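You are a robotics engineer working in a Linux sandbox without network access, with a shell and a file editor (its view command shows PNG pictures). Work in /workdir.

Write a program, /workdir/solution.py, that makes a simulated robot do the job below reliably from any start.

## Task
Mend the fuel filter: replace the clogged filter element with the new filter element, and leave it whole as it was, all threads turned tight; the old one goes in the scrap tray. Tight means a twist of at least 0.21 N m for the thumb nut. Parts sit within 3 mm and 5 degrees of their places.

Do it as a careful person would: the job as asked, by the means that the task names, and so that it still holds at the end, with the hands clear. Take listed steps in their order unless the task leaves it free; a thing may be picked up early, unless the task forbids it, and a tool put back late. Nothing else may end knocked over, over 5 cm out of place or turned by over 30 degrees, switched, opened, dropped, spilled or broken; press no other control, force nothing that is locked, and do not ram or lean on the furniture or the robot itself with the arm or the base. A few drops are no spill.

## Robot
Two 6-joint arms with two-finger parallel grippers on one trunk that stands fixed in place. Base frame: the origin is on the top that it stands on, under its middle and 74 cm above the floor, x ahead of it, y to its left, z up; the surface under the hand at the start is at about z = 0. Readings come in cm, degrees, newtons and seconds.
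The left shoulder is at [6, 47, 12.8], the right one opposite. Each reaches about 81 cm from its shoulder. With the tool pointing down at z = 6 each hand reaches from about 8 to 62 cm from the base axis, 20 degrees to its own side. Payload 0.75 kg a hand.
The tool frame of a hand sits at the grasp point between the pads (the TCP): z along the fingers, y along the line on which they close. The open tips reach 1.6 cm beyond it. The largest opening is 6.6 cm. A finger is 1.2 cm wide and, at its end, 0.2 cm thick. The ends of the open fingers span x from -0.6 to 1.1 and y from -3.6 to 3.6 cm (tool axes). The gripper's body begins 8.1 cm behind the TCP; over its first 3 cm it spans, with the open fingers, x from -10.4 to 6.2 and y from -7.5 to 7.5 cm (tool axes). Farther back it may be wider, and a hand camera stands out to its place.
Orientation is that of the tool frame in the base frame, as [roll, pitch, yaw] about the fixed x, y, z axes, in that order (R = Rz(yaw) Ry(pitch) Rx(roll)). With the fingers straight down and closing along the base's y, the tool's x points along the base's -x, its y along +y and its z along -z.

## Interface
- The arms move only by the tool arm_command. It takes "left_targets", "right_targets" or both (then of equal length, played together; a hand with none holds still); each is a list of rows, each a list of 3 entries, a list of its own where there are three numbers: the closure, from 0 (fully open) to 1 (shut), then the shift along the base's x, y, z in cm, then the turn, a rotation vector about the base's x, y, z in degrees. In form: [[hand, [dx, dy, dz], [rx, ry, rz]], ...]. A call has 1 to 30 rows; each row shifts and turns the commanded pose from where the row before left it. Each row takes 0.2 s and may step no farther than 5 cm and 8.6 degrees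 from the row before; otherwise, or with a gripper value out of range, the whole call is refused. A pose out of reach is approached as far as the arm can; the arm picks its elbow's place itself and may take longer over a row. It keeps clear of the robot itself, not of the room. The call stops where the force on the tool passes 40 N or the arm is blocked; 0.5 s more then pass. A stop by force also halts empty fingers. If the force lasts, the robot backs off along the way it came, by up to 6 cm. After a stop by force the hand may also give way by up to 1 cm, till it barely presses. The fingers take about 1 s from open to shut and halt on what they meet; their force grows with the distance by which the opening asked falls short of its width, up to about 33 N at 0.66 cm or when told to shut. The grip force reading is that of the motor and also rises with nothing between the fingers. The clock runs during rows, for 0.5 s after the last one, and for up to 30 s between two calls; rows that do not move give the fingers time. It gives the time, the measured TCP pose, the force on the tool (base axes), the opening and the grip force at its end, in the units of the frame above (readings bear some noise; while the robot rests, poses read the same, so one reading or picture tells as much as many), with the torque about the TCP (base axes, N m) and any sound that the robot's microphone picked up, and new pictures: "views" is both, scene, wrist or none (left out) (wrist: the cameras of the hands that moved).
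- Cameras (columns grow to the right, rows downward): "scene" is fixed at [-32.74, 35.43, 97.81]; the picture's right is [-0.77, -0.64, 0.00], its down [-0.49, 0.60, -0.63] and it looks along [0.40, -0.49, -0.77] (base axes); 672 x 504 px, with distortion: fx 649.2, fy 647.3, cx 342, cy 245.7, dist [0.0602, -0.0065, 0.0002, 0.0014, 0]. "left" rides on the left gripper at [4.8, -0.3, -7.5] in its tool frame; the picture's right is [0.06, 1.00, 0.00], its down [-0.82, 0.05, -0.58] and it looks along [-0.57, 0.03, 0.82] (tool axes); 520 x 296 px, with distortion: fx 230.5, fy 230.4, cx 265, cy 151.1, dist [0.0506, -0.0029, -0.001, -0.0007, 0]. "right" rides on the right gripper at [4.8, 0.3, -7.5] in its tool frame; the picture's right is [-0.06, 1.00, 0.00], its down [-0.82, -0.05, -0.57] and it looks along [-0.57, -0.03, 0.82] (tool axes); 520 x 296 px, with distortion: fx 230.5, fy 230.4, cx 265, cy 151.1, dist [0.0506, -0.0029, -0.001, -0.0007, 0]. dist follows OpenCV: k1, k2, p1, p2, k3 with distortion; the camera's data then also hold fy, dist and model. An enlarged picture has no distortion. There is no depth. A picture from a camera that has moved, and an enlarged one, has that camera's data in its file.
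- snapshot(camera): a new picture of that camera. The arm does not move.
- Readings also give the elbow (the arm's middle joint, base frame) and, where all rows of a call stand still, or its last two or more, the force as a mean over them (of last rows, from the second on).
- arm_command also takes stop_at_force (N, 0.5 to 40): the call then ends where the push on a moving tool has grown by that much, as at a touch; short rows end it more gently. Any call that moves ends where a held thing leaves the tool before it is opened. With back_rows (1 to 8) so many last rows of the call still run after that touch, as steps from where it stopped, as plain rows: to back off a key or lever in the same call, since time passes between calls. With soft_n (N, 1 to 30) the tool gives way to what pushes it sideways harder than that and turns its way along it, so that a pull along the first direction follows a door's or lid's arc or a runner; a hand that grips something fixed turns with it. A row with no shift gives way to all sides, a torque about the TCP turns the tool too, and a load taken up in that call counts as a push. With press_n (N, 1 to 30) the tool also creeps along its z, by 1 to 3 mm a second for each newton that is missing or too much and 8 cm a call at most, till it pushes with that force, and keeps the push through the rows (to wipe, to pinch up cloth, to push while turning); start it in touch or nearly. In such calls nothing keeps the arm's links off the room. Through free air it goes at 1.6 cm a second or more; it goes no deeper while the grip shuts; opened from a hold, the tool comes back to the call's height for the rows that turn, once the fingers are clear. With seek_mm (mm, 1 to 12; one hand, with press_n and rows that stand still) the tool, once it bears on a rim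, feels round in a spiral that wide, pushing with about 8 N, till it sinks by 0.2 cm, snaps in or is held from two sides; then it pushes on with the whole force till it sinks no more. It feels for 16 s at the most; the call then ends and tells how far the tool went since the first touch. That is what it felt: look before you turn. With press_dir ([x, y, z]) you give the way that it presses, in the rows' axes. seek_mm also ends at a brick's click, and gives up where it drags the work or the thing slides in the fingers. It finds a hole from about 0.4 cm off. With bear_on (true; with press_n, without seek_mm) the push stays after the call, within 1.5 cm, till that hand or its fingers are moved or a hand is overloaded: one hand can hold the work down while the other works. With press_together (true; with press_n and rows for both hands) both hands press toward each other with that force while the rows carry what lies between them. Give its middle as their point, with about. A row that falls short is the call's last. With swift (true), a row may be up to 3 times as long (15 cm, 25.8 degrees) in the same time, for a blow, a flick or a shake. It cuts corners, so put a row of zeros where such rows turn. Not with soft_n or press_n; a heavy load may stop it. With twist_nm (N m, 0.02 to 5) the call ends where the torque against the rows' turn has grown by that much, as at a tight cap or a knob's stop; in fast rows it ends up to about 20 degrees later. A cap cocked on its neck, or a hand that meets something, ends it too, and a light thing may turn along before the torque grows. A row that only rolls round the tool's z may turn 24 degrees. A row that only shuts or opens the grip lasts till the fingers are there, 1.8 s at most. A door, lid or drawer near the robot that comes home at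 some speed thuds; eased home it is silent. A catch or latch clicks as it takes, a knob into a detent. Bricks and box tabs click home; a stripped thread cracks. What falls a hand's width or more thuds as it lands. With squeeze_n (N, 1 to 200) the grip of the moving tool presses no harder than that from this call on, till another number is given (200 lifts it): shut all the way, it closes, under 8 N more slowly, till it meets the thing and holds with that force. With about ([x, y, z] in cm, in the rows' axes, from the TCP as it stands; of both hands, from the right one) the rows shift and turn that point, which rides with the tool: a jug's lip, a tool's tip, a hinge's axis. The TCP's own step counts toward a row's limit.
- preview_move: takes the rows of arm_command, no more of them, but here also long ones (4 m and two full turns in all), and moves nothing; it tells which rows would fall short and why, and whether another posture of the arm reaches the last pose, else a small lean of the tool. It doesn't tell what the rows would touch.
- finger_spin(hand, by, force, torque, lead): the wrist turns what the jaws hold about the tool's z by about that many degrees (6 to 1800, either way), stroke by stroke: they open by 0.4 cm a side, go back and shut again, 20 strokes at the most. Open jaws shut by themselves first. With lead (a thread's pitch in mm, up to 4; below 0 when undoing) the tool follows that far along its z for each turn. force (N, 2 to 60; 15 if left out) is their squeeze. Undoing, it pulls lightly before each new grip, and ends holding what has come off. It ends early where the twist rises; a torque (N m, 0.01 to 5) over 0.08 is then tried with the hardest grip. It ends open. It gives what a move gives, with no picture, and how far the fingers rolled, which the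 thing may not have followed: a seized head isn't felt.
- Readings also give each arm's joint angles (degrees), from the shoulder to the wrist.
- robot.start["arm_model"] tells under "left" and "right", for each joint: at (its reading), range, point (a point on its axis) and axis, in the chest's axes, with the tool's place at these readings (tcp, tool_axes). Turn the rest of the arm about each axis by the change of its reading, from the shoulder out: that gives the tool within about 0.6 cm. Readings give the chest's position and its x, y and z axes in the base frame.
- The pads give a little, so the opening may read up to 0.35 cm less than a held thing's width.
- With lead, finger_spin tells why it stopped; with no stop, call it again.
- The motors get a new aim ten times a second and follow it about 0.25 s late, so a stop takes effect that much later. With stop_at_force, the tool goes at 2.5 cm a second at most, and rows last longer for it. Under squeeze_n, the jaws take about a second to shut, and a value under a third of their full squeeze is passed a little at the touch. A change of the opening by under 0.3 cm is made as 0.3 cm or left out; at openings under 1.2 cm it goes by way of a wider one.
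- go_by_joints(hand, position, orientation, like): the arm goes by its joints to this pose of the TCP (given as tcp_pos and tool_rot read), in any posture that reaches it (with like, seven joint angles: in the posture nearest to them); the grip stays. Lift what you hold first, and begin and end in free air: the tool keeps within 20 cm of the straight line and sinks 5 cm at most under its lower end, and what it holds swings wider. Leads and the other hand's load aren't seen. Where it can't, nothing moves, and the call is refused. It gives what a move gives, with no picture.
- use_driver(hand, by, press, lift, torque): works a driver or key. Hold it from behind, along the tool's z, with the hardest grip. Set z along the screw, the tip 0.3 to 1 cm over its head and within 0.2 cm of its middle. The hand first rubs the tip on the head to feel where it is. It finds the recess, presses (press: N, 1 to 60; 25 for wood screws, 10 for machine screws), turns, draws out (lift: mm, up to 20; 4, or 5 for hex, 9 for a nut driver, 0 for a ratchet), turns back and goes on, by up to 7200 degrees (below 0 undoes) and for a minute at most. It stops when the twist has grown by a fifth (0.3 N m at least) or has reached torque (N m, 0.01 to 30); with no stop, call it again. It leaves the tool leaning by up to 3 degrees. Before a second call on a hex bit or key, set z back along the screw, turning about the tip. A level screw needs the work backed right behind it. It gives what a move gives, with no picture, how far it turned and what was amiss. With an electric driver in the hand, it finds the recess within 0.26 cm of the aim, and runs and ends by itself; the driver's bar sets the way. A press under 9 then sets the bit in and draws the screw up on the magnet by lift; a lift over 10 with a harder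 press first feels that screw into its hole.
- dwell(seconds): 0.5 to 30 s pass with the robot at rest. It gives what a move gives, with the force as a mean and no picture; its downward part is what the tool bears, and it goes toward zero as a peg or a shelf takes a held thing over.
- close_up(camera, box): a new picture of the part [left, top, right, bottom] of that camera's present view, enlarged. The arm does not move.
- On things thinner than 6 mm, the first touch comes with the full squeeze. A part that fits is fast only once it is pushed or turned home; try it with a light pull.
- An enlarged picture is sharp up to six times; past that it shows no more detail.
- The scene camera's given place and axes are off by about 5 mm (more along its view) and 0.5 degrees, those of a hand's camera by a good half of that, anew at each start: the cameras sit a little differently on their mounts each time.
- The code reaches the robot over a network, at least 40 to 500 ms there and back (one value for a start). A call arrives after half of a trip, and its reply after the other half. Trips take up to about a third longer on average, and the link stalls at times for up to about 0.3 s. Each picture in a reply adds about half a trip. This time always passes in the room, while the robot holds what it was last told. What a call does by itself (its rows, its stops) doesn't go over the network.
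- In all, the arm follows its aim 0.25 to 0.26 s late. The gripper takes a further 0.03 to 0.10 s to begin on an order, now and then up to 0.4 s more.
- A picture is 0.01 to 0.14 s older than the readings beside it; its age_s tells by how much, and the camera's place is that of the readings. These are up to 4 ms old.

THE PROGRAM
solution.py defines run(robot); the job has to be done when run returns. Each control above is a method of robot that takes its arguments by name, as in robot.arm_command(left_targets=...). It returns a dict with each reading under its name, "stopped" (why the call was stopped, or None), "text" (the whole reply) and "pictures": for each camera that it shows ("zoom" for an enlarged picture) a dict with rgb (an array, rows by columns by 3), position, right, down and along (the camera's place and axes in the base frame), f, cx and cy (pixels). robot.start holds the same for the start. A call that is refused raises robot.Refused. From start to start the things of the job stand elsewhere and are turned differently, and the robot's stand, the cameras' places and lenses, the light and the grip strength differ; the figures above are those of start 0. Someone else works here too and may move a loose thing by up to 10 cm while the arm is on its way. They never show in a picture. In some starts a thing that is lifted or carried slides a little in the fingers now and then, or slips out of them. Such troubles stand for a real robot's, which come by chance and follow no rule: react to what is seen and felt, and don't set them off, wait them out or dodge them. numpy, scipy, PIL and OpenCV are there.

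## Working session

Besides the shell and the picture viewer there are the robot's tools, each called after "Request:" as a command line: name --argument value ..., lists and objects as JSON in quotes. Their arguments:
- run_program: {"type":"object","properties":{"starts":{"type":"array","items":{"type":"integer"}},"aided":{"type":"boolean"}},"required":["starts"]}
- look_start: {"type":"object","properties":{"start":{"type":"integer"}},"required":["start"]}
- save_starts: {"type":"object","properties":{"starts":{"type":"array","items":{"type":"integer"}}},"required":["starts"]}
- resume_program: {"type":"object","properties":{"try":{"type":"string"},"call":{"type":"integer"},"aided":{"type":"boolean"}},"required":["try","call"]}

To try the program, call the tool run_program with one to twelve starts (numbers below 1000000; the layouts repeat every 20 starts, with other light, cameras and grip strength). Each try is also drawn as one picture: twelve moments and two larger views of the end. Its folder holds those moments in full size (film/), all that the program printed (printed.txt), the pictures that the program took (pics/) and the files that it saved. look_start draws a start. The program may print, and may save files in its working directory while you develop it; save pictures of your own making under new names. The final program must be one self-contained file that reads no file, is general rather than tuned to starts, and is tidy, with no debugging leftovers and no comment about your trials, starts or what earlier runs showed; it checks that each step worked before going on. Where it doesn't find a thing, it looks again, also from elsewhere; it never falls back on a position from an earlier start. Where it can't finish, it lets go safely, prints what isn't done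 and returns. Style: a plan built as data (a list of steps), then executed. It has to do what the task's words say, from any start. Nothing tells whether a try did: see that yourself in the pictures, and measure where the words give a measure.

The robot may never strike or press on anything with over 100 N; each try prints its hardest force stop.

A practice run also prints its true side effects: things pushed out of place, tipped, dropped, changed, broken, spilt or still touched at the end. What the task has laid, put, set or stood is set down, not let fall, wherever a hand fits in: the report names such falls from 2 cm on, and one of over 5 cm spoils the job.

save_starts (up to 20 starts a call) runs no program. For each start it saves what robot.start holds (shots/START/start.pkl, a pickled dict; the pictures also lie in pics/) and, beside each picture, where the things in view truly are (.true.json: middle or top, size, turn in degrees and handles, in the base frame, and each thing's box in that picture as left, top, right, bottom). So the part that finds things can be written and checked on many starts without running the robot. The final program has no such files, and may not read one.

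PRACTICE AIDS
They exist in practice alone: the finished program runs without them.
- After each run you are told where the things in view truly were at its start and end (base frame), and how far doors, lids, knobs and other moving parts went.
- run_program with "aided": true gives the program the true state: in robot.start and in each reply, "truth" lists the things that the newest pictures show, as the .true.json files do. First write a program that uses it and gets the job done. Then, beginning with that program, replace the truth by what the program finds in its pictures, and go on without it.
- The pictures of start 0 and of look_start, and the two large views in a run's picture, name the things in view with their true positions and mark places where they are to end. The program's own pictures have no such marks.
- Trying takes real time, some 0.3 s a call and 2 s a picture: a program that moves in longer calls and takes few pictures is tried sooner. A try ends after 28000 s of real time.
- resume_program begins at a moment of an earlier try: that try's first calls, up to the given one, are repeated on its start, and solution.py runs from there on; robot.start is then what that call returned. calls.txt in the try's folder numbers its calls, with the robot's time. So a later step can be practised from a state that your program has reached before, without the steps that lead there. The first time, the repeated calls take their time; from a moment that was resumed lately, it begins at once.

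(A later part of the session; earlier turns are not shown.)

Request:
run_program --starts '[228,240,241,242,243,244,245,246,247,249,252,259]' --aided true

```text
start 228: the program ran to its end; ended at 800 s after 527 calls; force stops 0; side effects: none; picture: runs/038_start228/film.png
truly, at the start (base frame, cm): new filter element middle [21.5, -24.3, 4.1], turned 32.0 degrees; filter cover middle [12.0, -10.0, 9.7], turned -90.0 degrees; thumb nut middle [12.0, -10.0, 13.5], turned -90.0 degrees; scrap top [15.0, 11.0, 0.4], turned -90.0 degrees; leaflet middle [40.3, -16.1, 13.3], turned -91.0 degrees; valve pack middle [14.4, 26.0, 1.1], turned 180.0 degrees
truly, at the end (base frame, cm): new filter element middle [12.0, -10.0, 5.9], turned 64.0 degrees; filter cover middle [12.0, -9.9, 9.7], turned -83.0 degrees; thumb nut middle [12.0, -10.0, 13.5], turned 56.0 degrees; clogged filter element middle [15.0, 9.5, 4.5], turned -87.0 degrees; scrap top [15.0, 11.0, 0.4], turned -90.0 degrees; duct tape middle [44.0, -65.0, 2.4], turned -30.0 degrees; valve pack middle [14.4, 26.0, 1.1], turned 180.0 degrees; leaflet middle [40.3, -16.1, 13.3], turned -91.0 degrees
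put the new element in: the new element slipped out of the fingers
Done: the filter is whole and tight with the new element, and the old one is in the scrap tray.

start 240: the program ran to its end; ended at 720 s after 474 calls; force stops 0; side effects: none; picture: runs/038_start240/film.png
truly, at the start (base frame, cm): new filter element middle [12.9, -23.5, 4.1], turned -125.0 degrees; filter cover middle [12.0, -10.0, 9.7], turned -90.0 degrees; thumb nut middle [12.0, -10.0, 13.5], turned -90.0 degrees; scrap top [15.0, 11.0, 0.4], turned -90.0 degrees; duct tape middle [44.0, -65.0, 2.4], turned -30.0 degrees; leaflet middle [40.3, -6.0, 13.3], turned -72.0 degrees; valve pack middle [14.4, 26.0, 1.1], turned 180.0 degrees
truly, at the end (base frame, cm): filter cover middle [11.9, -10.0, 9.7], turned -89.0 degrees; thumb nut middle [12.0, -10.0, 13.5], turned 65.0 degrees; clogged filter element middle [15.2, 9.4, 4.5], turned -119.0 degrees; duct tape middle [44.0, -65.0, 2.4], turned -30.0 degrees; valve pack middle [14.4, 26.0, 1.1], turned 180.0 degrees
Done: the filter is whole and tight with the new element, and the old one is in the scrap tray.

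start 241: the program ran to its end; ended at 1190 s after 675 calls; force stops 0; side effects: none; picture: runs/038_start241/film.png
truly, at the start (base frame, cm): new filter element middle [37.2, -13.5, 4.1], turned -56.0 degrees; filter cover middle [27.0, 5.0, 9.7], turned -90.0 degrees; thumb nut middle [27.0, 5.0, 13.5], turned -90.0 degrees; scrap top [30.0, 26.0, 0.4], turned -90.0 degrees; scrap tray middle [30.0, 26.0, 1.8], turned -90.0 degrees; valve pack middle [29.4, 41.0, 1.1], turned 180.0 degrees; leaflet middle [59.1, -1.4, 13.3], turned -94.0 degrees; ball bearing middle [3.4, 9.0, 0.7], turned -97.0 degrees
truly, at the end (base frame, cm): filter cover middle [26.9, 5.0, 9.7], turned -96.0 degrees; thumb nut middle [27.0, 5.0, 13.5], turned 2.0 degrees; clogged filter element middle [29.6, 26.9, 4.5], turned -65.0 degrees; scrap top [30.0, 26.0, 0.4], turned -90.0 degrees; valve pack middle [29.4, 41.0, 1.1], turned 180.0 degrees; scrap tray middle [30.0, 26.0, 1.8], turned -90.0 degrees; duct tape middle [59.0, -50.0, 2.4], turned -30.0 degrees
set the thumb nut aside: the right arm was stopped
set the thumb nut aside: the thumb nut slipped out of the fingers
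start the thumb nut on its thread: the thumb nut slipped out of the fingers
Done: the filter is whole and tight with the new element, and the old one is in the scrap tray.

start 242: the program ran to its end; ended at 725 s after 504 calls; force stops 0; side effects: none; picture: runs/038_start242/film.png
truly, at the start (base frame, cm): new filter element middle [30.6, -14.7, 4.1], turned -28.0 degrees; filter cover middle [27.0, 5.0, 9.7], turned -90.0 degrees; thumb nut middle [27.0, 5.0, 13.5], turned -90.0 degrees; scrap top [30.0, 26.0, 0.4], turned -90.0 degrees; scrap tray middle [30.0, 26.0, 1.8], turned -90.0 degrees; valve pack middle [29.4, 41.0, 1.1], turned 180.0 degrees; leaflet middle [54.0, 9.1, 13.3], turned -86.0 degrees; ball bearing middle [3.4, 9.0, 0.7], turned -97.0 degrees; duct tape middle [59.0, -50.0, 2.4], turned -30.0 degrees
truly, at the end (base frame, cm): filter cover middle [27.0, 5.1, 9.7], turned -97.0 degrees; thumb nut middle [27.0, 5.0, 13.5], turned 59.0 degrees; clogged filter element middle [30.1, 27.2, 4.5], turned -66.0 degrees; scrap top [30.0, 26.0, 0.4], turned -90.0 degrees; valve pack middle [29.4, 41.0, 1.1], turned 180.0 degrees; scrap tray middle [30.0, 26.0, 1.8], turned -90.0 degrees; duct tape middle [59.0, -50.0, 2.4], turned -30.0 degrees
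Done: the filter is whole and tight with the new element, and the old one is in the scrap tray.

start 243: the program ran to its end; ended at 701 s after 457 calls; force stops 0; side effects: none; picture: runs/038_start243/film.png
truly, at the start (base frame, cm): new filter element middle [12.7, -10.9, 4.1], turned 139.0 degrees; filter cover middle [27.0, -15.0, 9.7], turned -90.0 degrees; thumb nut middle [27.0, -15.0, 13.5], turned -90.0 degrees; scrap top [30.0, 6.0, 0.4], turned -90.0 degrees; leaflet middle [45.0, -26.3, 13.3], turned -92.0 degrees; ball bearing middle [3.4, -11.0, 0.7], turned -97.0 degrees; scrap tray middle [30.0, 6.0, 1.8], turned -90.0 degrees
truly, at the end (base frame, cm): filter cover middle [27.1, -15.0, 9.7], turned -82.0 degrees; thumb nut middle [27.0, -15.0, 13.5], turned 56.0 degrees; clogged filter element middle [30.6, 4.9, 4.5], turned -67.0 degrees; scrap top [30.0, 6.1, 0.4], turned -90.0 degrees; leaflet middle [45.0, -26.3, 13.3], turned -92.0 degrees; valve pack middle [29.4, 21.0, 1.1], turned 180.0 degrees
Done: the filter is whole and tight with the new element, and the old one is in the scrap tray.

start 244: the program ran to its end; ended at 857 s after 458 calls; force stops 0; side effects: none; picture: runs/038_start244/film.png
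truly, at the start (base frame, cm): new filter element middle [19.2, -10.4, 4.1], turned -13.0 degrees; filter cover middle [27.0, 5.0, 9.7], turned -90.0 degrees; thumb nut middle [27.0, 5.0, 13.5], turned -90.0 degrees; scrap top [30.0, 26.0, 0.4], turned -90.0 degrees; scrap tray middle [30.0, 26.0, 1.8], turned -90.0 degrees; leaflet middle [50.0, -3.0, 13.3], turned -92.0 degrees; valve pack middle [29.4, 41.0, 1.1], turned 180.0 degrees; ball bearing middle [3.4, 9.0, 0.7], turned -97.0 degrees
truly, at the end (base frame, cm): new filter element middle [27.0, 5.0, 5.9], turned 2.0 degrees; filter cover middle [27.0, 5.1, 9.7], turned -97.0 degrees; thumb nut middle [27.0, 5.0, 13.5], turned 58.0 degrees; clogged filter element middle [29.8, 27.6, 4.5], turned -65.0 degrees; valve pack middle [29.4, 41.0, 1.1], turned 180.0 degrees; scrap tray middle [30.1, 25.9, 1.8], turned -90.0 degrees; duct tape middle [59.0, -50.0, 2.4], turned -30.0 degrees
Done: the filter is whole and tight with the new element, and the old one is in the scrap tray.

start 245: the program ran to its end; ended at 810 s after 465 calls; force stops 0; side effects: none; picture: runs/038_start245/film.png
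truly, at the start (base frame, cm): new filter element middle [7.7, -24.8, 4.1], turned -128.0 degrees; filter cover middle [17.0, -15.0, 9.7], turned -90.0 degrees; thumb nut middle [17.0, -15.0, 13.5], turned -90.0 degrees; scrap top [20.0, 6.0, 0.4], turned -90.0 degrees; leaflet middle [42.8, -26.3, 13.3], turned -101.0 degrees; valve pack middle [19.4, 21.0, 1.1], turned 180.0 degrees; duct tape middle [49.0, -70.0, 2.4], turned -30.0 degrees
truly, at the end (base frame, cm): filter cover middle [17.0, -15.0, 9.7], turned -97.0 degrees; thumb nut middle [17.0, -15.0, 13.5], turned 52.0 degrees; clogged filter element middle [19.7, 5.7, 4.5], turned -72.0 degrees; scrap top [20.0, 6.0, 0.4], turned -90.0 degrees; leaflet middle [42.8, -26.3, 13.3], turned -101.0 degrees; valve pack middle [19.4, 21.0, 1.1], turned 180.0 degrees; duct tape middle [49.0, -70.0, 2.4], turned -30.0 degrees
Done: the filter is whole and tight with the new element, and the old one is in the scrap tray.

start 246: the program ran to its end; ended at 858 s after 504 calls; force stops 0; side effects: none; picture: runs/038_start246/film.png
truly, at the start (base frame, cm): new filter element middle [26.2, -13.5, 4.1], turned 47.0 degrees; filter cover middle [27.0, 5.0, 9.7], turned -90.0 degrees; thumb nut middle [27.0, 5.0, 13.5], turned -90.0 degrees; scrap top [30.0, 26.0, 0.4], turned -90.0 degrees; scrap tray middle [30.0, 26.0, 1.8], turned -90.0 degrees; leaflet middle [54.5, 0.1, 13.3], turned -82.0 degrees; valve pack middle [29.4, 41.0, 1.1], turned 180.0 degrees; ball bearing middle [3.4, 9.0, 0.7], turned -97.0 degrees
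truly, at the end (base frame, cm): new filter element middle [27.0, 5.0, 5.9], turned 56.0 degrees; filter cover middle [27.0, 4.9, 9.7], turned -97.0 degrees; thumb nut middle [27.0, 5.0, 13.5], turned 59.0 degrees; clogged filter element middle [30.0, 27.0, 4.5], turned -66.0 degrees; scrap top [30.0, 26.0, 0.4], turned -90.0 degrees; valve pack middle [29.4, 41.0, 1.1], turned 180.0 degrees; scrap tray middle [30.0, 26.0, 1.8], turned -90.0 degrees; duct tape middle [59.0, -50.0, 2.4], turned -30.0 degrees
Done: the filter is whole and tight with the new element, and the old one is in the scrap tray.

start 247: the program ran to its end; ended at 718 s after 486 calls; force stops 0; side effects: none; picture: runs/038_start247/film.png
truly, at the start (base frame, cm): new filter element middle [14.3, -24.4, 4.1], turned -136.0 degrees; filter cover middle [12.0, -10.0, 9.7], turned -90.0 degrees; thumb nut middle [12.0, -10.0, 13.5], turned -90.0 degrees; scrap top [15.0, 11.0, 0.4], turned -90.0 degrees; leaflet middle [41.5, -21.7, 13.3], turned -77.0 degrees; valve pack middle [14.4, 26.0, 1.1], turned 180.0 degrees
truly, at the end (base frame, cm): filter cover middle [12.0, -10.1, 9.7], turned -84.0 degrees; thumb nut middle [12.0, -10.0, 13.5], turned 54.0 degrees; clogged filter element middle [14.8, 10.7, 4.5], turned -89.0 degrees; scrap top [15.0, 11.0, 0.4], turned -90.0 degrees; leaflet middle [41.5, -21.7, 13.3], turned -77.0 degrees; duct tape middle [44.0, -65.0, 2.4], turned -30.0 degrees; valve pack middle [14.4, 26.0, 1.1], turned 180.0 degrees
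Done: the filter is whole and tight with the new element, and the old one is in the scrap tray.

start 249: the program ran to its end; ended at 690 s after 462 calls; force stops 0; side effects: none; picture: runs/038_start249/film.png
truly, at the start (base frame, cm): new filter element middle [16.3, -24.6, 4.1], turned 92.0 degrees; filter cover middle [27.0, -15.0, 9.7], turned -90.0 degrees; thumb nut middle [27.0, -15.0, 13.5], turned -90.0 degrees; scrap top [30.0, 6.0, 0.4], turned -90.0 degrees; leaflet middle [53.7, -14.4, 13.3], turned -93.0 degrees; valve pack middle [29.4, 21.0, 1.1], turned 180.0 degrees
truly, at the end (base frame, cm): filter cover middle [27.1, -15.1, 9.7], turned -86.0 degrees; thumb nut middle [27.0, -15.0, 13.5], turned 48.0 degrees; clogged filter element middle [30.0, 4.8, 4.5], turned -66.0 degrees; scrap top [30.0, 6.0, 0.4], turned -90.0 degrees
Done: the filter is whole and tight with the new element, and the old one is in the scrap tray.

start 252: the program ran to its end; ended at 888 s after 523 calls; force stops 0; side effects: none; picture: runs/038_start252/film.png
truly, at the start (base frame, cm): new filter element middle [22.3, -18.2, 4.1], turned -85.0 degrees; filter cover middle [27.0, 5.0, 9.7], turned -90.0 degrees; thumb nut middle [27.0, 5.0, 13.5], turned -90.0 degrees; scrap top [30.0, 26.0, 0.4], turned -90.0 degrees; scrap tray middle [30.0, 26.0, 1.8], turned -90.0 degrees; leaflet middle [54.0, 6.7, 13.3], turned -101.0 degrees; valve pack middle [29.4, 41.0, 1.1], turned 180.0 degrees; ball bearing middle [3.4, 9.0, 0.7], turned -97.0 degrees
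truly, at the end (base frame, cm): new filter element middle [27.0, 5.0, 5.9], turned -66.0 degrees; filter cover middle [26.9, 5.0, 9.7], turned -91.0 degrees; thumb nut middle [27.0, 5.0, 13.5], turned 58.0 degrees; clogged filter element middle [30.6, 27.8, 4.5], turned -79.0 degrees; scrap top [30.0, 26.0, 0.4], turned -90.0 degrees; valve pack middle [29.4, 41.0, 1.1], turned 180.0 degrees; scrap tray middle [30.0, 26.0, 1.8], turned -90.0 degrees; duct tape middle [59.0, -50.0, 2.4], turned -30.0 degrees
put the new element in: the new element is not where it was
Done: the filter is whole and tight with the new element, and the old one is in the scrap tray.

start 259: the program ran to its end; ended at 747 s after 477 calls; force stops 0; side effects: none; picture: runs/038_start259/film.png
truly, at the start (base frame, cm): new filter element middle [11.2, 18.9, 4.1], turned -102.0 degrees; filter cover middle [13.0, 5.0, 9.7], turned 90.0 degrees; thumb nut middle [13.0, 5.0, 13.5], turned 90.0 degrees; scrap top [10.0, -16.0, 0.4], turned 90.0 degrees; ball bearing middle [36.6, 1.0, 0.7], turned 83.0 degrees
truly, at the end (base frame, cm): new filter element middle [13.0, 5.0, 5.9], turned -103.0 degrees; filter cover middle [12.9, 5.1, 9.7], turned 84.0 degrees; thumb nut middle [13.0, 5.0, 13.5], turned -123.0 degrees; clogged filter element middle [10.0, -14.6, 4.5], turned 91.0 degrees; scrap top [10.0, -16.0, 0.4], turned 90.0 degrees; valve pack middle [10.6, -31.0, 1.1], turned 0.0 degrees
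Done: the filter is whole and tight with the new element, and the old one is in the scrap tray.
```

```bash
cd /workdir && ls && wc -l src/*.py && cat build.sh && ls runs | tail -15
```

```text
__pycache__
build.sh
dev
mont.py
pics
runs
shots
solution.py
src
start0
  119 src/10_head.py
  159 src/20_shapes.py
  149 src/30_vision.py
  149 src/35_finding.py
  195 src/40_arm.py
  107 src/45_eyes.py
  174 src/50_bench.py
  356 src/60_hand.py
   91 src/65_nut.py
  302 src/70_job.py
 1801 total
cd /workdir; cat src/*.py dev/dbg.py "$@" > solution.py; python3 -m py_compile solution.py
037_start225
037_start226
037_start229
038_start228
038_start240
038_start241
038_start242
038_start243
038_start244
038_start245
038_start246
038_start247
038_start249
038_start252
038_start259
```

```bash
cd /workdir && cat src/10_head.py src/20_shapes.py src/30_vision.py
```

```text
"""Replace the element of a fuel filter: nut off, cover off, elements swapped, cover on, nut tight.

Lengths are in cm and angles in degrees. Poses are 4 x 4 matrices in the base frame.
"""
from collections import namedtuple
from itertools import product

import cv2
import numpy as np
from numpy.linalg import inv, norm
from scipy.ndimage import maximum_filter1d
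from scipy.optimize import least_squares
from scipy.sparse.csgraph import dijkstra
from scipy.spatial.transform import Rotation


class Trouble(Exception):
    """A step did not work out, but may be tried again."""


# ---------------------------------------------------------------- geometry

UP = np.array([0.0, 0.0, 1.0])


def unit(v):
    return v / (norm(v, axis=-1, keepdims=True) + 1e-12)


def frame(rotation=None, place=(0, 0, 0)):
    pose = np.eye(4)
    pose[:3, 3] = place
    if rotation is not None:
        pose[:3, :3] = rotation
    return pose


def shift(x=0.0, y=0.0, z=0.0):
    return frame(place=(x, y, z))


def turn(x=0.0, y=0.0, z=0.0):
    return frame(cv2.Rodrigues(np.radians(np.array([x, y, z], float)))[0])


def from_vector(v):
    """The pose with this shift and rotation vector."""
    return shift(*v[:3]) @ turn(*v[3:])


def to_vector(pose):
    return np.r_[pose[:3, 3], Rotation.from_matrix(pose[:3, :3]).as_rotvec(degrees=True)]


def change(a, b):
    """The shift and the turn, both in base axes, that lead from pose a to pose b."""
    return to_vector(frame(b[:3, :3] @ a[:3, :3].T, b[:3, 3] - a[:3, 3]))


def changed(pose, v):
    return frame(turn(*v[3:])[:3, :3] @ pose[:3, :3], pose[:3, 3] + v[:3])


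def apply(pose, points):
    return np.asarray(points, float) @ pose[:3, :3].T + pose[:3, 3]


def axes_frame(axes, place):
    u, _, vt = np.linalg.svd(np.array(axes, float).T)
    return frame(u @ vt, place)


def bearing(v):
    return np.degrees(np.arctan2(v[1], v[0]))


def heading(angle):
    return np.array([np.cos(np.radians(angle)), np.sin(np.radians(angle)), 0.0])


def wrap(angle):
    return (angle + 180) % 360 - 180


def lean(pose):
    """The angle between the pose's z and the upright."""
    return np.degrees(np.arccos(np.clip(pose[2, 2], -1, 1)))


def swing(a, b):
    """The least rotation that takes direction a to direction b."""
    return frame(Rotation.align_vectors([b], [a])[0].as_matrix())


def straight(corners, pace):
    """Poses along straight lines through the corners, the first left out, at most pace cm or 7 degrees apart."""
    poses = []
    for a, b in zip(corners, corners[1:]):
        step = change(a, b)
        count = int(max(norm(step[:3]) / pace, norm(step[3:]) / 7)) + 1
        poses += [changed(a, step * (k + 1) / count) for k in range(count)]
    return poses


def apart(a, b):
    """The level distance between two poses."""
    return norm(a[:2, 3] - b[:2, 3])


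def yaw_of(pose):
    """The bearing square to the pose's y: for a hand, the way that its camera looks."""
    return bearing(pose[:2, 1]) - 90


def hand_pose(place, yaw, tilt=0.0):
    """Fingers down, the camera looking toward yaw, the tips raised that way by tilt."""
    return shift(*place) @ turn(z=yaw) @ turn(y=180 - tilt)


# ---------------------------------------------------------------- shapes

# What an edge looks like, going from inside a shape to outside it.
DARK, BRASS, BRIGHT, EITHER = range(4)
# An edge point is a row: place (3), tangent (3), outward direction (3), tone.


class Lathe:
    """A turned shape. Its profile runs from the top's middle outward and down.

    Each corner is (radius, height, tone of the outline from there on, tone of the ring there).
    A face seen at a slant whose sine is under gloss mirrors the room, and so is outside the outline.
    """

    def __init__(self, *corners, gloss=0.0):
        self.corners, self.gloss = np.array([corner[:2] for corner in corners], float), gloss
        self.outlines = [corner[2] for corner in corners]
        self.rings = [corner[3] if len(corner) > 3 else None for corner in corners]
        self.sides = np.diff(self.corners, axis=0)
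        self.normals = unit(np.c_[-self.sides[:, 1], self.sides[:, 0]])
        self.radius, self.height = self.corners.max(0)

    @staticmethod
    def spun(profile, angles):
        """(radial, axial) pairs as vectors at these angles round the axis."""
        profile = np.broadcast_to(profile, (len(angles), 2))
        return np.c_[profile[:, 0] * np.cos(angles), profile[:, 0] * np.sin(angles), profile[:, 1]]

    def edges(self, eye):
        rows = []
        for k in range(1, len(self.sides)):
            count = max(20, int(38 * np.sqrt(self.corners[k, 0])))
            angles = (np.arange(count) + 0.5) * 2 * np.pi / count
            points = self.spun(self.corners[k], angles)
            before, after = ((unit(eye - points) * self.spun(normal, angles)).sum(1) > self.gloss
                             for normal in self.normals[k - 1:k + 1])
            if self.rings[k] is not None:
                tone, shown = self.rings[k], before | after
                outward = -unit(np.where(after[:, None], self.sides[k], self.sides[k - 1]))
            elif self.outlines[k] is not None and self.normals[k - 1] @ self.sides[k] < 0:
                tone, shown, outward = self.outlines[k], before != after, self.normals[k - 1] + self.normals[k]
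            else:
                continue
            tangents = self.spun((1, 0), angles + np.pi / 2)
            rows.append(np.c_[points, tangents, self.spun(outward, angles), np.full(count, tone)][shown])
        for corner, side, normal, tone in zip(self.corners, self.sides, self.normals, self.outlines):
            if tone is None or normal[0] < 0.3 or norm(side) < 0.25:
                continue
            depth = self.gloss / 2 * norm(eye - (0, 0, corner[1])) - normal[1] * (eye[2] - corner[1])
            graze = (corner[0] + depth / normal[0]) / (norm(eye[:2]) + 1e-6)
            if abs(graze) < 0.97:
                count = max(1, int(norm(side) / 0.35))
                along = corner + np.outer((np.arange(count) + 0.5) / count, side)
                for sign in (1, -1):
                    angles = np.full(count, np.arctan2(eye[1], eye[0]) + sign * np.arccos(graze))
                    rows.append(np.c_[self.spun(along, angles), self.spun(unit(side), angles),
                                      self.spun(normal, angles), np.full(count, tone)])
        return np.vstack(rows)

    def hides(self, eye, points):
        length = norm(eye - points, axis=1)
        (x, y, z), (dx, dy, dz) = points.T, unit(eye - points).T
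        hidden = np.zeros(len(points), bool)
        for (r0, z0), (r1, z1) in zip(self.corners[:-1], self.corners[1:]):
            if z0 == z1:
                t = (z0 - z) / (dz + 1e-12)
                radius = np.hypot(x + t * dx, y + t * dy)
                hidden |= (t > 0.06) & (t < length) & (radius >= min(r0, r1)) & (radius <= max(r0, r1))
                continue
            slope = (r1 - r0) / (z1 - z0)
            radius = r0 + slope * (z - z0)
            a = dx * dx + dy * dy - (slope * dz) ** 2 + 1e-12
            b = x * dx + y * dy - radius * slope * dz
            square = b * b - a * (x * x + y * y - radius * radius)
            for sign in (1, -1):
                t = (-b + sign * np.sqrt(np.maximum(square, 0))) / a
                within = (z + t * dz >= min(z0, z1)) & (z + t * dz <= max(z0, z1))
                hidden |= (square > 1e-6) & (t > 0.06) & (t < length) & within
        return hidden


class Flat:
    """A shape given by fixed edges, which hides nothing."""

    def __init__(self, edges):
        self.rows = np.vstack(edges)

    def edges(self, eye):
        return self.rows

    def hides(self, eye, points):
        return np.zeros(len(points), bool)


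def straight_edge(a, b, outward, tone, count):
    a, b = np.array(a, float), np.array(b, float)
    points = a + np.outer(np.linspace(0.08, 0.9, count), b - a)
    return np.c_[points, np.tile(np.r_[unit(b - a), outward, tone], (count, 1))]


class Plate(Flat):
    """The filter's black foot with its four bright bolts."""

    HALF = np.array([6.53, 5.03])

    def __init__(self):
        angles = np.arange(12) * np.pi / 6
        outward, tangents = Lathe.spun((1, 0), angles), Lathe.spun((1, 0), angles + np.pi / 2)
        super().__init__([np.c_[(5.45 * a, 3.95 * b, 0.82) + 0.447 * outward, tangents, outward, np.full(12, BRIGHT)]
                          for a in (1, -1) for b in (1, -1)])

    def edges(self, eye):
        rows = [self.rows]
        for outward in np.array([[1, 0], [0, 1], [-1, 0], [0, -1]]):
            middle, half = outward * self.HALF, outward[::-1] * self.HALF
            z = 0.0 if (eye[:2] - middle) @ outward > 0 else 0.62
            rows.append(straight_edge([*(middle - half), z], [*(middle + half), z], [*outward, 0], DARK, 20))
        return np.vstack(rows)


def finger_edges(width):
    """The outline of both fingertips in the tool frame, as the hand's camera sees it."""
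    lines = [((0.6, 0.0, 1.577), (-0.205, 0.0, 1.568), (0, -1, 1)),
             ((-0.205, 0.0, 1.568), (-1.147, 0.265, -0.944), (-1, -1, 0)),
             ((0.808, 0.018, 1.576), (1.219, 0.916, -0.443), (1, 0, 1))]
    gap = np.array([0, width / 2, 0])
    return Flat([straight_edge((a + gap) * side, (b + gap) * side, outward * side, DARK, 14)
                 for a, b, outward in lines for side in np.array([[1, 1, 1], [1, -1, 1]])])


def element(pleats, caps):
    """pleats is the tone of their outline, and caps that of the end caps against them."""
    return Lathe((0.9, 0, None), (0.9, 8.2, None, BRIGHT), (2.62, 8.2, DARK), (2.7, 8.12, DARK), (2.7, 7.9, caps),
                 (2.6, 7.9, pleats), (2.6, 0.3, None), (2.7, 0.3, caps), (2.7, 0.08, DARK), (2.62, 0, DARK),
                 (0.9, 0, None, DARK), (0.9, 8.2, None))


NUT = Lathe((0.425, 0, None), (0.425, 1.8, None, BRASS), (1.526, 1.8, BRASS), (1.606, 1.72, BRASS),
            (1.606, 0.66, BRASS), (1.526, 0.58, BRASS), (1.0, 0.58, BRASS), (1.0, 0, BRASS, EITHER),
            (0.425, 0, None, DARK), (0.425, 1.8, None))
COVER = Lathe((0.6, 3.6, None), (0.6, 5.72, None), (0.68, 5.8, None, EITHER), (1.5, 5.8, DARK), (1.6, 5.7, DARK),
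              (1.6, 4.02, None), (3.55, 4.02, DARK), (3.7, 3.87, DARK), (3.7, 0, DARK), (3.38, 0, None, DARK),
              (3.38, 3.6, None), (0.6, 3.6, None), gloss=0.2)
NEW_ELEMENT, OLD_ELEMENT = element(BRASS, DARK), element(DARK, EITHER)
BOWL = Lathe((0, 13.9, None), (0.4, 13.9, None), (0.4, 12.2, None), (0.52, 12.2, None), (0.52, 1.8, None),
             (3.05, 1.8, None), (3.05, 7.45, None, BRIGHT), (3.25, 7.45, None), (3.25, 6.7, None),
             (3.83, 6.7, EITHER), (3.83, 1.1, None, DARK), (3.84, 0.65, None), (0, 0.65, None))
PLATE = Plate()

# One finger's bulk in the tool frame, y counted from its pad.
FINGER = np.array([(x * half, y, z) for half, thick, z in ((0.7, 0.25, 1.7), (1.4, 1.2, -1.0), (1.9, 3.2, -4.0))
                   for x in (1, -1) for y in (-0.05, thick)])
# The bulk behind the fingers: the rail with the camera on its near side, the bracket on its far side, the wrist.
PALM = np.array([(x, y, z) for x in (-2.5, 0, 2.5, 6.5) for y in np.linspace(-7.5, 7.5, 7) for z in (-7, -11)] +
                [(x, y, z) for x in (-10.4, -7.8, -5.2) for y in (-3, 0, 3) for z in (-8.1, -11)] +
                [(x, y, z) for x in (-4, 4) for y in (-4, 0, 4) for z in (-11, -15, -19, -23)])
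HAND = np.vstack([PALM] + [(FINGER + (0, 3.3, 0)) * (1, side, 1) for side in (1, -1)])


# ---------------------------------------------------------------- seeing

def given_pose(picture):
    return axes_frame([picture["right"], picture["down"], picture["along"]], picture["position"])


class View:
    """A picture, and the pose of the camera that took it."""

    def __init__(self, picture, pose):
        self.rgb, self.pose = picture["rgb"], pose
        self.size = np.array(self.rgb.shape[1::-1])
        self.focal = picture["f"]
        self.matrix = np.array([[picture["f"], 0, picture["cx"]],
                                [0, picture.get("fy", picture["f"]), picture["cy"]], [0, 0, 1]])
        self.distortion = np.array(picture.get("dist", np.zeros(5)), float)
        self.colour = cv2.GaussianBlur(self.rgb.astype(np.float32), (0, 0), 0.8)
        self.tones = np.dstack([self.colour.mean(2), self.colour[..., 0] - self.colour[..., 2]])
        self.blind = np.zeros(self.rgb.shape[:2], np.uint8)

    @property
    def eye(self):
        return self.pose[:3, 3]

    def depth(self, points):
        return (np.asarray(points) - self.eye) @ self.pose[:3, 2]

    def pixels(self, points):
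        local = (np.asarray(points) - self.eye) @ self.pose[:3, :3]
        x, y = (local[..., k] / np.maximum(local[..., 2], 0.5) for k in (0, 1))
        k1, k2, p1, p2, _ = self.distortion
        r2 = np.minimum(x * x + y * y, 4.0)
        gain = 1 + k1 * r2 + k2 * r2 * r2
        bent = np.stack([x * gain + 2 * p1 * x * y + p2 * (r2 + 2 * x * x),
                         y * gain + p1 * (r2 + 2 * y * y) + 2 * p2 * x * y], -1)
        return bent * self.matrix.diagonal()[:2] + self.matrix[:2, 2]

    def sample(self, image, pixels):
        pixels = np.asarray(pixels, np.float32)
        grid = pixels if pixels.ndim == 3 else pixels[None]
        values = cv2.remap(image, grid[..., 0], grid[..., 1], cv2.INTER_LINEAR, borderMode=cv2.BORDER_REPLICATE)
        return values if pixels.ndim == 3 else values[0]

    def shows(self, pixels):
        inside = ((pixels > 3) & (pixels < self.size - 4)).all(-1)
        return inside & (self.sample(self.blind, pixels) == 0)

    def paint(self, image, points, value):
        """Fill the hull of these points in an image of the view."""
        hull = cv2.convexHull(np.clip(self.pixels(points), -1e4, 1e4).round().astype(np.int32))
        cv2.fillConvexPoly(image, hull, value)

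    def blank(self, points):
        """Disregard what lies behind the hull of these points."""
        self.paint(self.blind, points, 255)


def outline(view, model, pose, others=()):
    """The edge points of a model (shapes, each at its height) that nothing hides from the camera."""
    eye = apply(inv(pose), view.eye)
    rows = np.vstack([shape.edges(eye - (0, 0, z)) + np.r_[0, 0, z, np.zeros(7)] for shape, z in model])
    for shape, place in [(shape, pose @ shift(z=z)) for shape, z in model] + list(others):
        rows = rows[~shape.hides(apply(inv(place), view.eye), apply(inv(place) @ pose, rows[:, :3]))]
    return rows


def in_picture(view, rows, pose):
    """The pixels of edge points and their outward normals in the picture."""
    pixels, ahead, outside = (view.pixels(apply(pose, rows[:, :3] + 0.01 * step))
                              for step in (0, rows[:, 3:6], rows[:, 6:9]))
    normals = unit(ahead - pixels)[:, ::-1] * (-1, 1)
    return pixels, normals * np.sign(((outside - pixels) * normals).sum(1))[:, None]


def contrast(slopes, tones):
    """How much the changes in brightness and in yellowness speak for an edge of each tone."""
    light, yellow = slopes[..., 0], slopes[..., 1]
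    return np.select([tones == DARK, tones == BRIGHT, tones == BRASS], [light, -light, -yellow], abs(light))


def nearest_edges(view, pixels, normals, tones, reach):
    """For each point, how far along its normal the best edge lies, and how clear that is (0 to 1)."""
    steps = np.arange(-reach - 2, reach + 2.01, 0.5)
    line = pixels[:, None] + steps[None, :, None] * normals[:, None]
    across = (normals[:, ::-1] * (-1, 1))[:, None]
    profile = sum(view.sample(view.tones, line + side * across) for side in (-1.5, 0, 1.5)) / 3
    rise, steps = contrast(profile[:, 4:] - profile[:, :-4], tones[:, None]), steps[3:-3]
    level = np.where(tones[:, None] == BRASS, 30, (profile[:, 5:-1, 0] + profile[:, 1:-5, 0]) / 6 + 8)
    before, middle, after = rise[:, :-2], rise[:, 1:-1], rise[:, 2:]
    clear = np.where((middle >= before) & (middle > after), np.clip(middle / level, 0, 1), 0)
    best = np.arange(len(pixels)), np.argmax(clear * np.exp(-0.5 * (steps / reach) ** 2), 1)
    bend = np.minimum(before[best] - 2 * middle[best] + after[best], -1e-6)
    return steps[best[1]] + 0.25 * np.clip((before[best] - after[best]) / bend, -2, 2), clear[best]


def best_slide(view, rows, pose, span):
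    """The slide across the picture, of up to span pixels, that lays an outline best on its edges."""
    stride = max(1.0, span / 22)
    pixels, normals = in_picture(view, rows[::2], pose)
    smooth = cv2.GaussianBlur(view.tones, (0, 0), max(1.0, stride))
    grid = np.arange(-span, span + 0.01, stride)
    slides = np.stack(np.meshgrid(grid, grid), -1).reshape(-1, 2)
    spots = pixels[None] + slides[:, None]
    slopes = view.sample(smooth, spots + stride * normals) - view.sample(smooth, spots - stride * normals)
    votes = np.clip(contrast(slopes, rows[None, ::2, 9]), -10, 25) * view.shows(spots)
    return slides[np.argmax(votes.sum(1) * (1 - 0.15 * (norm(slides, axis=1) / span) ** 2))]


Fit = namedtuple("Fit", "pose weight support count")


def fit(view, model, pose, freedom, pivot, search=0.0, reach=0.4, others=()):
    """Lay a model's outline on the picture's edges.

    freedom is how far the pose may be off along and about the axes of pivot, a frame given in the pose's own.
    search and reach (cm) bound the first slide of the whole outline and each point's look for its edge.
    support is the share of the points in view that end on an edge.
    """
    start, nothing = pose @ pivot, Fit(pose, np.zeros((6, 6)), 0.0, 0)
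    scale = view.focal / max(view.depth(start[:3, 3]), 4.0)
    rows = outline(view, model, pose, others)
    if len(rows) < 12:
        return nothing
    if search:
        pose = shift(*view.pose[:3, :2] @ best_slide(view, rows, pose, search * scale) / scale) @ pose
    prior = np.diag(1 / np.array(freedom, float) ** 2)
    nudges = [pivot @ from_vector(v) @ inv(pivot) for v in np.eye(6) * 1e-3]
    for span in np.geomspace(max(reach * scale, 2.5), 2.0, 6):
        rows = outline(view, model, pose, others)
        if len(rows) >= 12:
            rows = rows[view.shows(view.pixels(apply(pose, rows[:, :3])))]
        if len(rows) < 12:
            return nothing
        pixels, normals = in_picture(view, rows, pose)
        offsets, clear = nearest_edges(view, pixels, normals, rows[:, 9], span)
        jacobian = np.stack([((view.pixels(apply(pose @ nudge, rows[:, :3])) - pixels) * normals).sum(1) * 1e3
                             for nudge in nudges], 1)
        step, spread = np.zeros(6), max(0.6, span / 4)
        for _ in range(5):
            misses = offsets - jacobian @ step
            weights = np.where(clear > 0.12, clear, 0) / (1 + (misses / spread) ** 2) / (2.5 * spread) ** 2
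            weight = jacobian.T @ (weights[:, None] * jacobian)
            step = np.linalg.solve(weight + prior,
                                   jacobian.T @ (weights * offsets) - prior @ to_vector(inv(start) @ pose @ pivot))
        pose = pose @ pivot @ from_vector(step) @ inv(pivot)
    good = (clear > 0.15) & (abs(misses) < max(1.0, 0.055 * scale))
    return Fit(pose, weight, good.mean(), good.sum())
```

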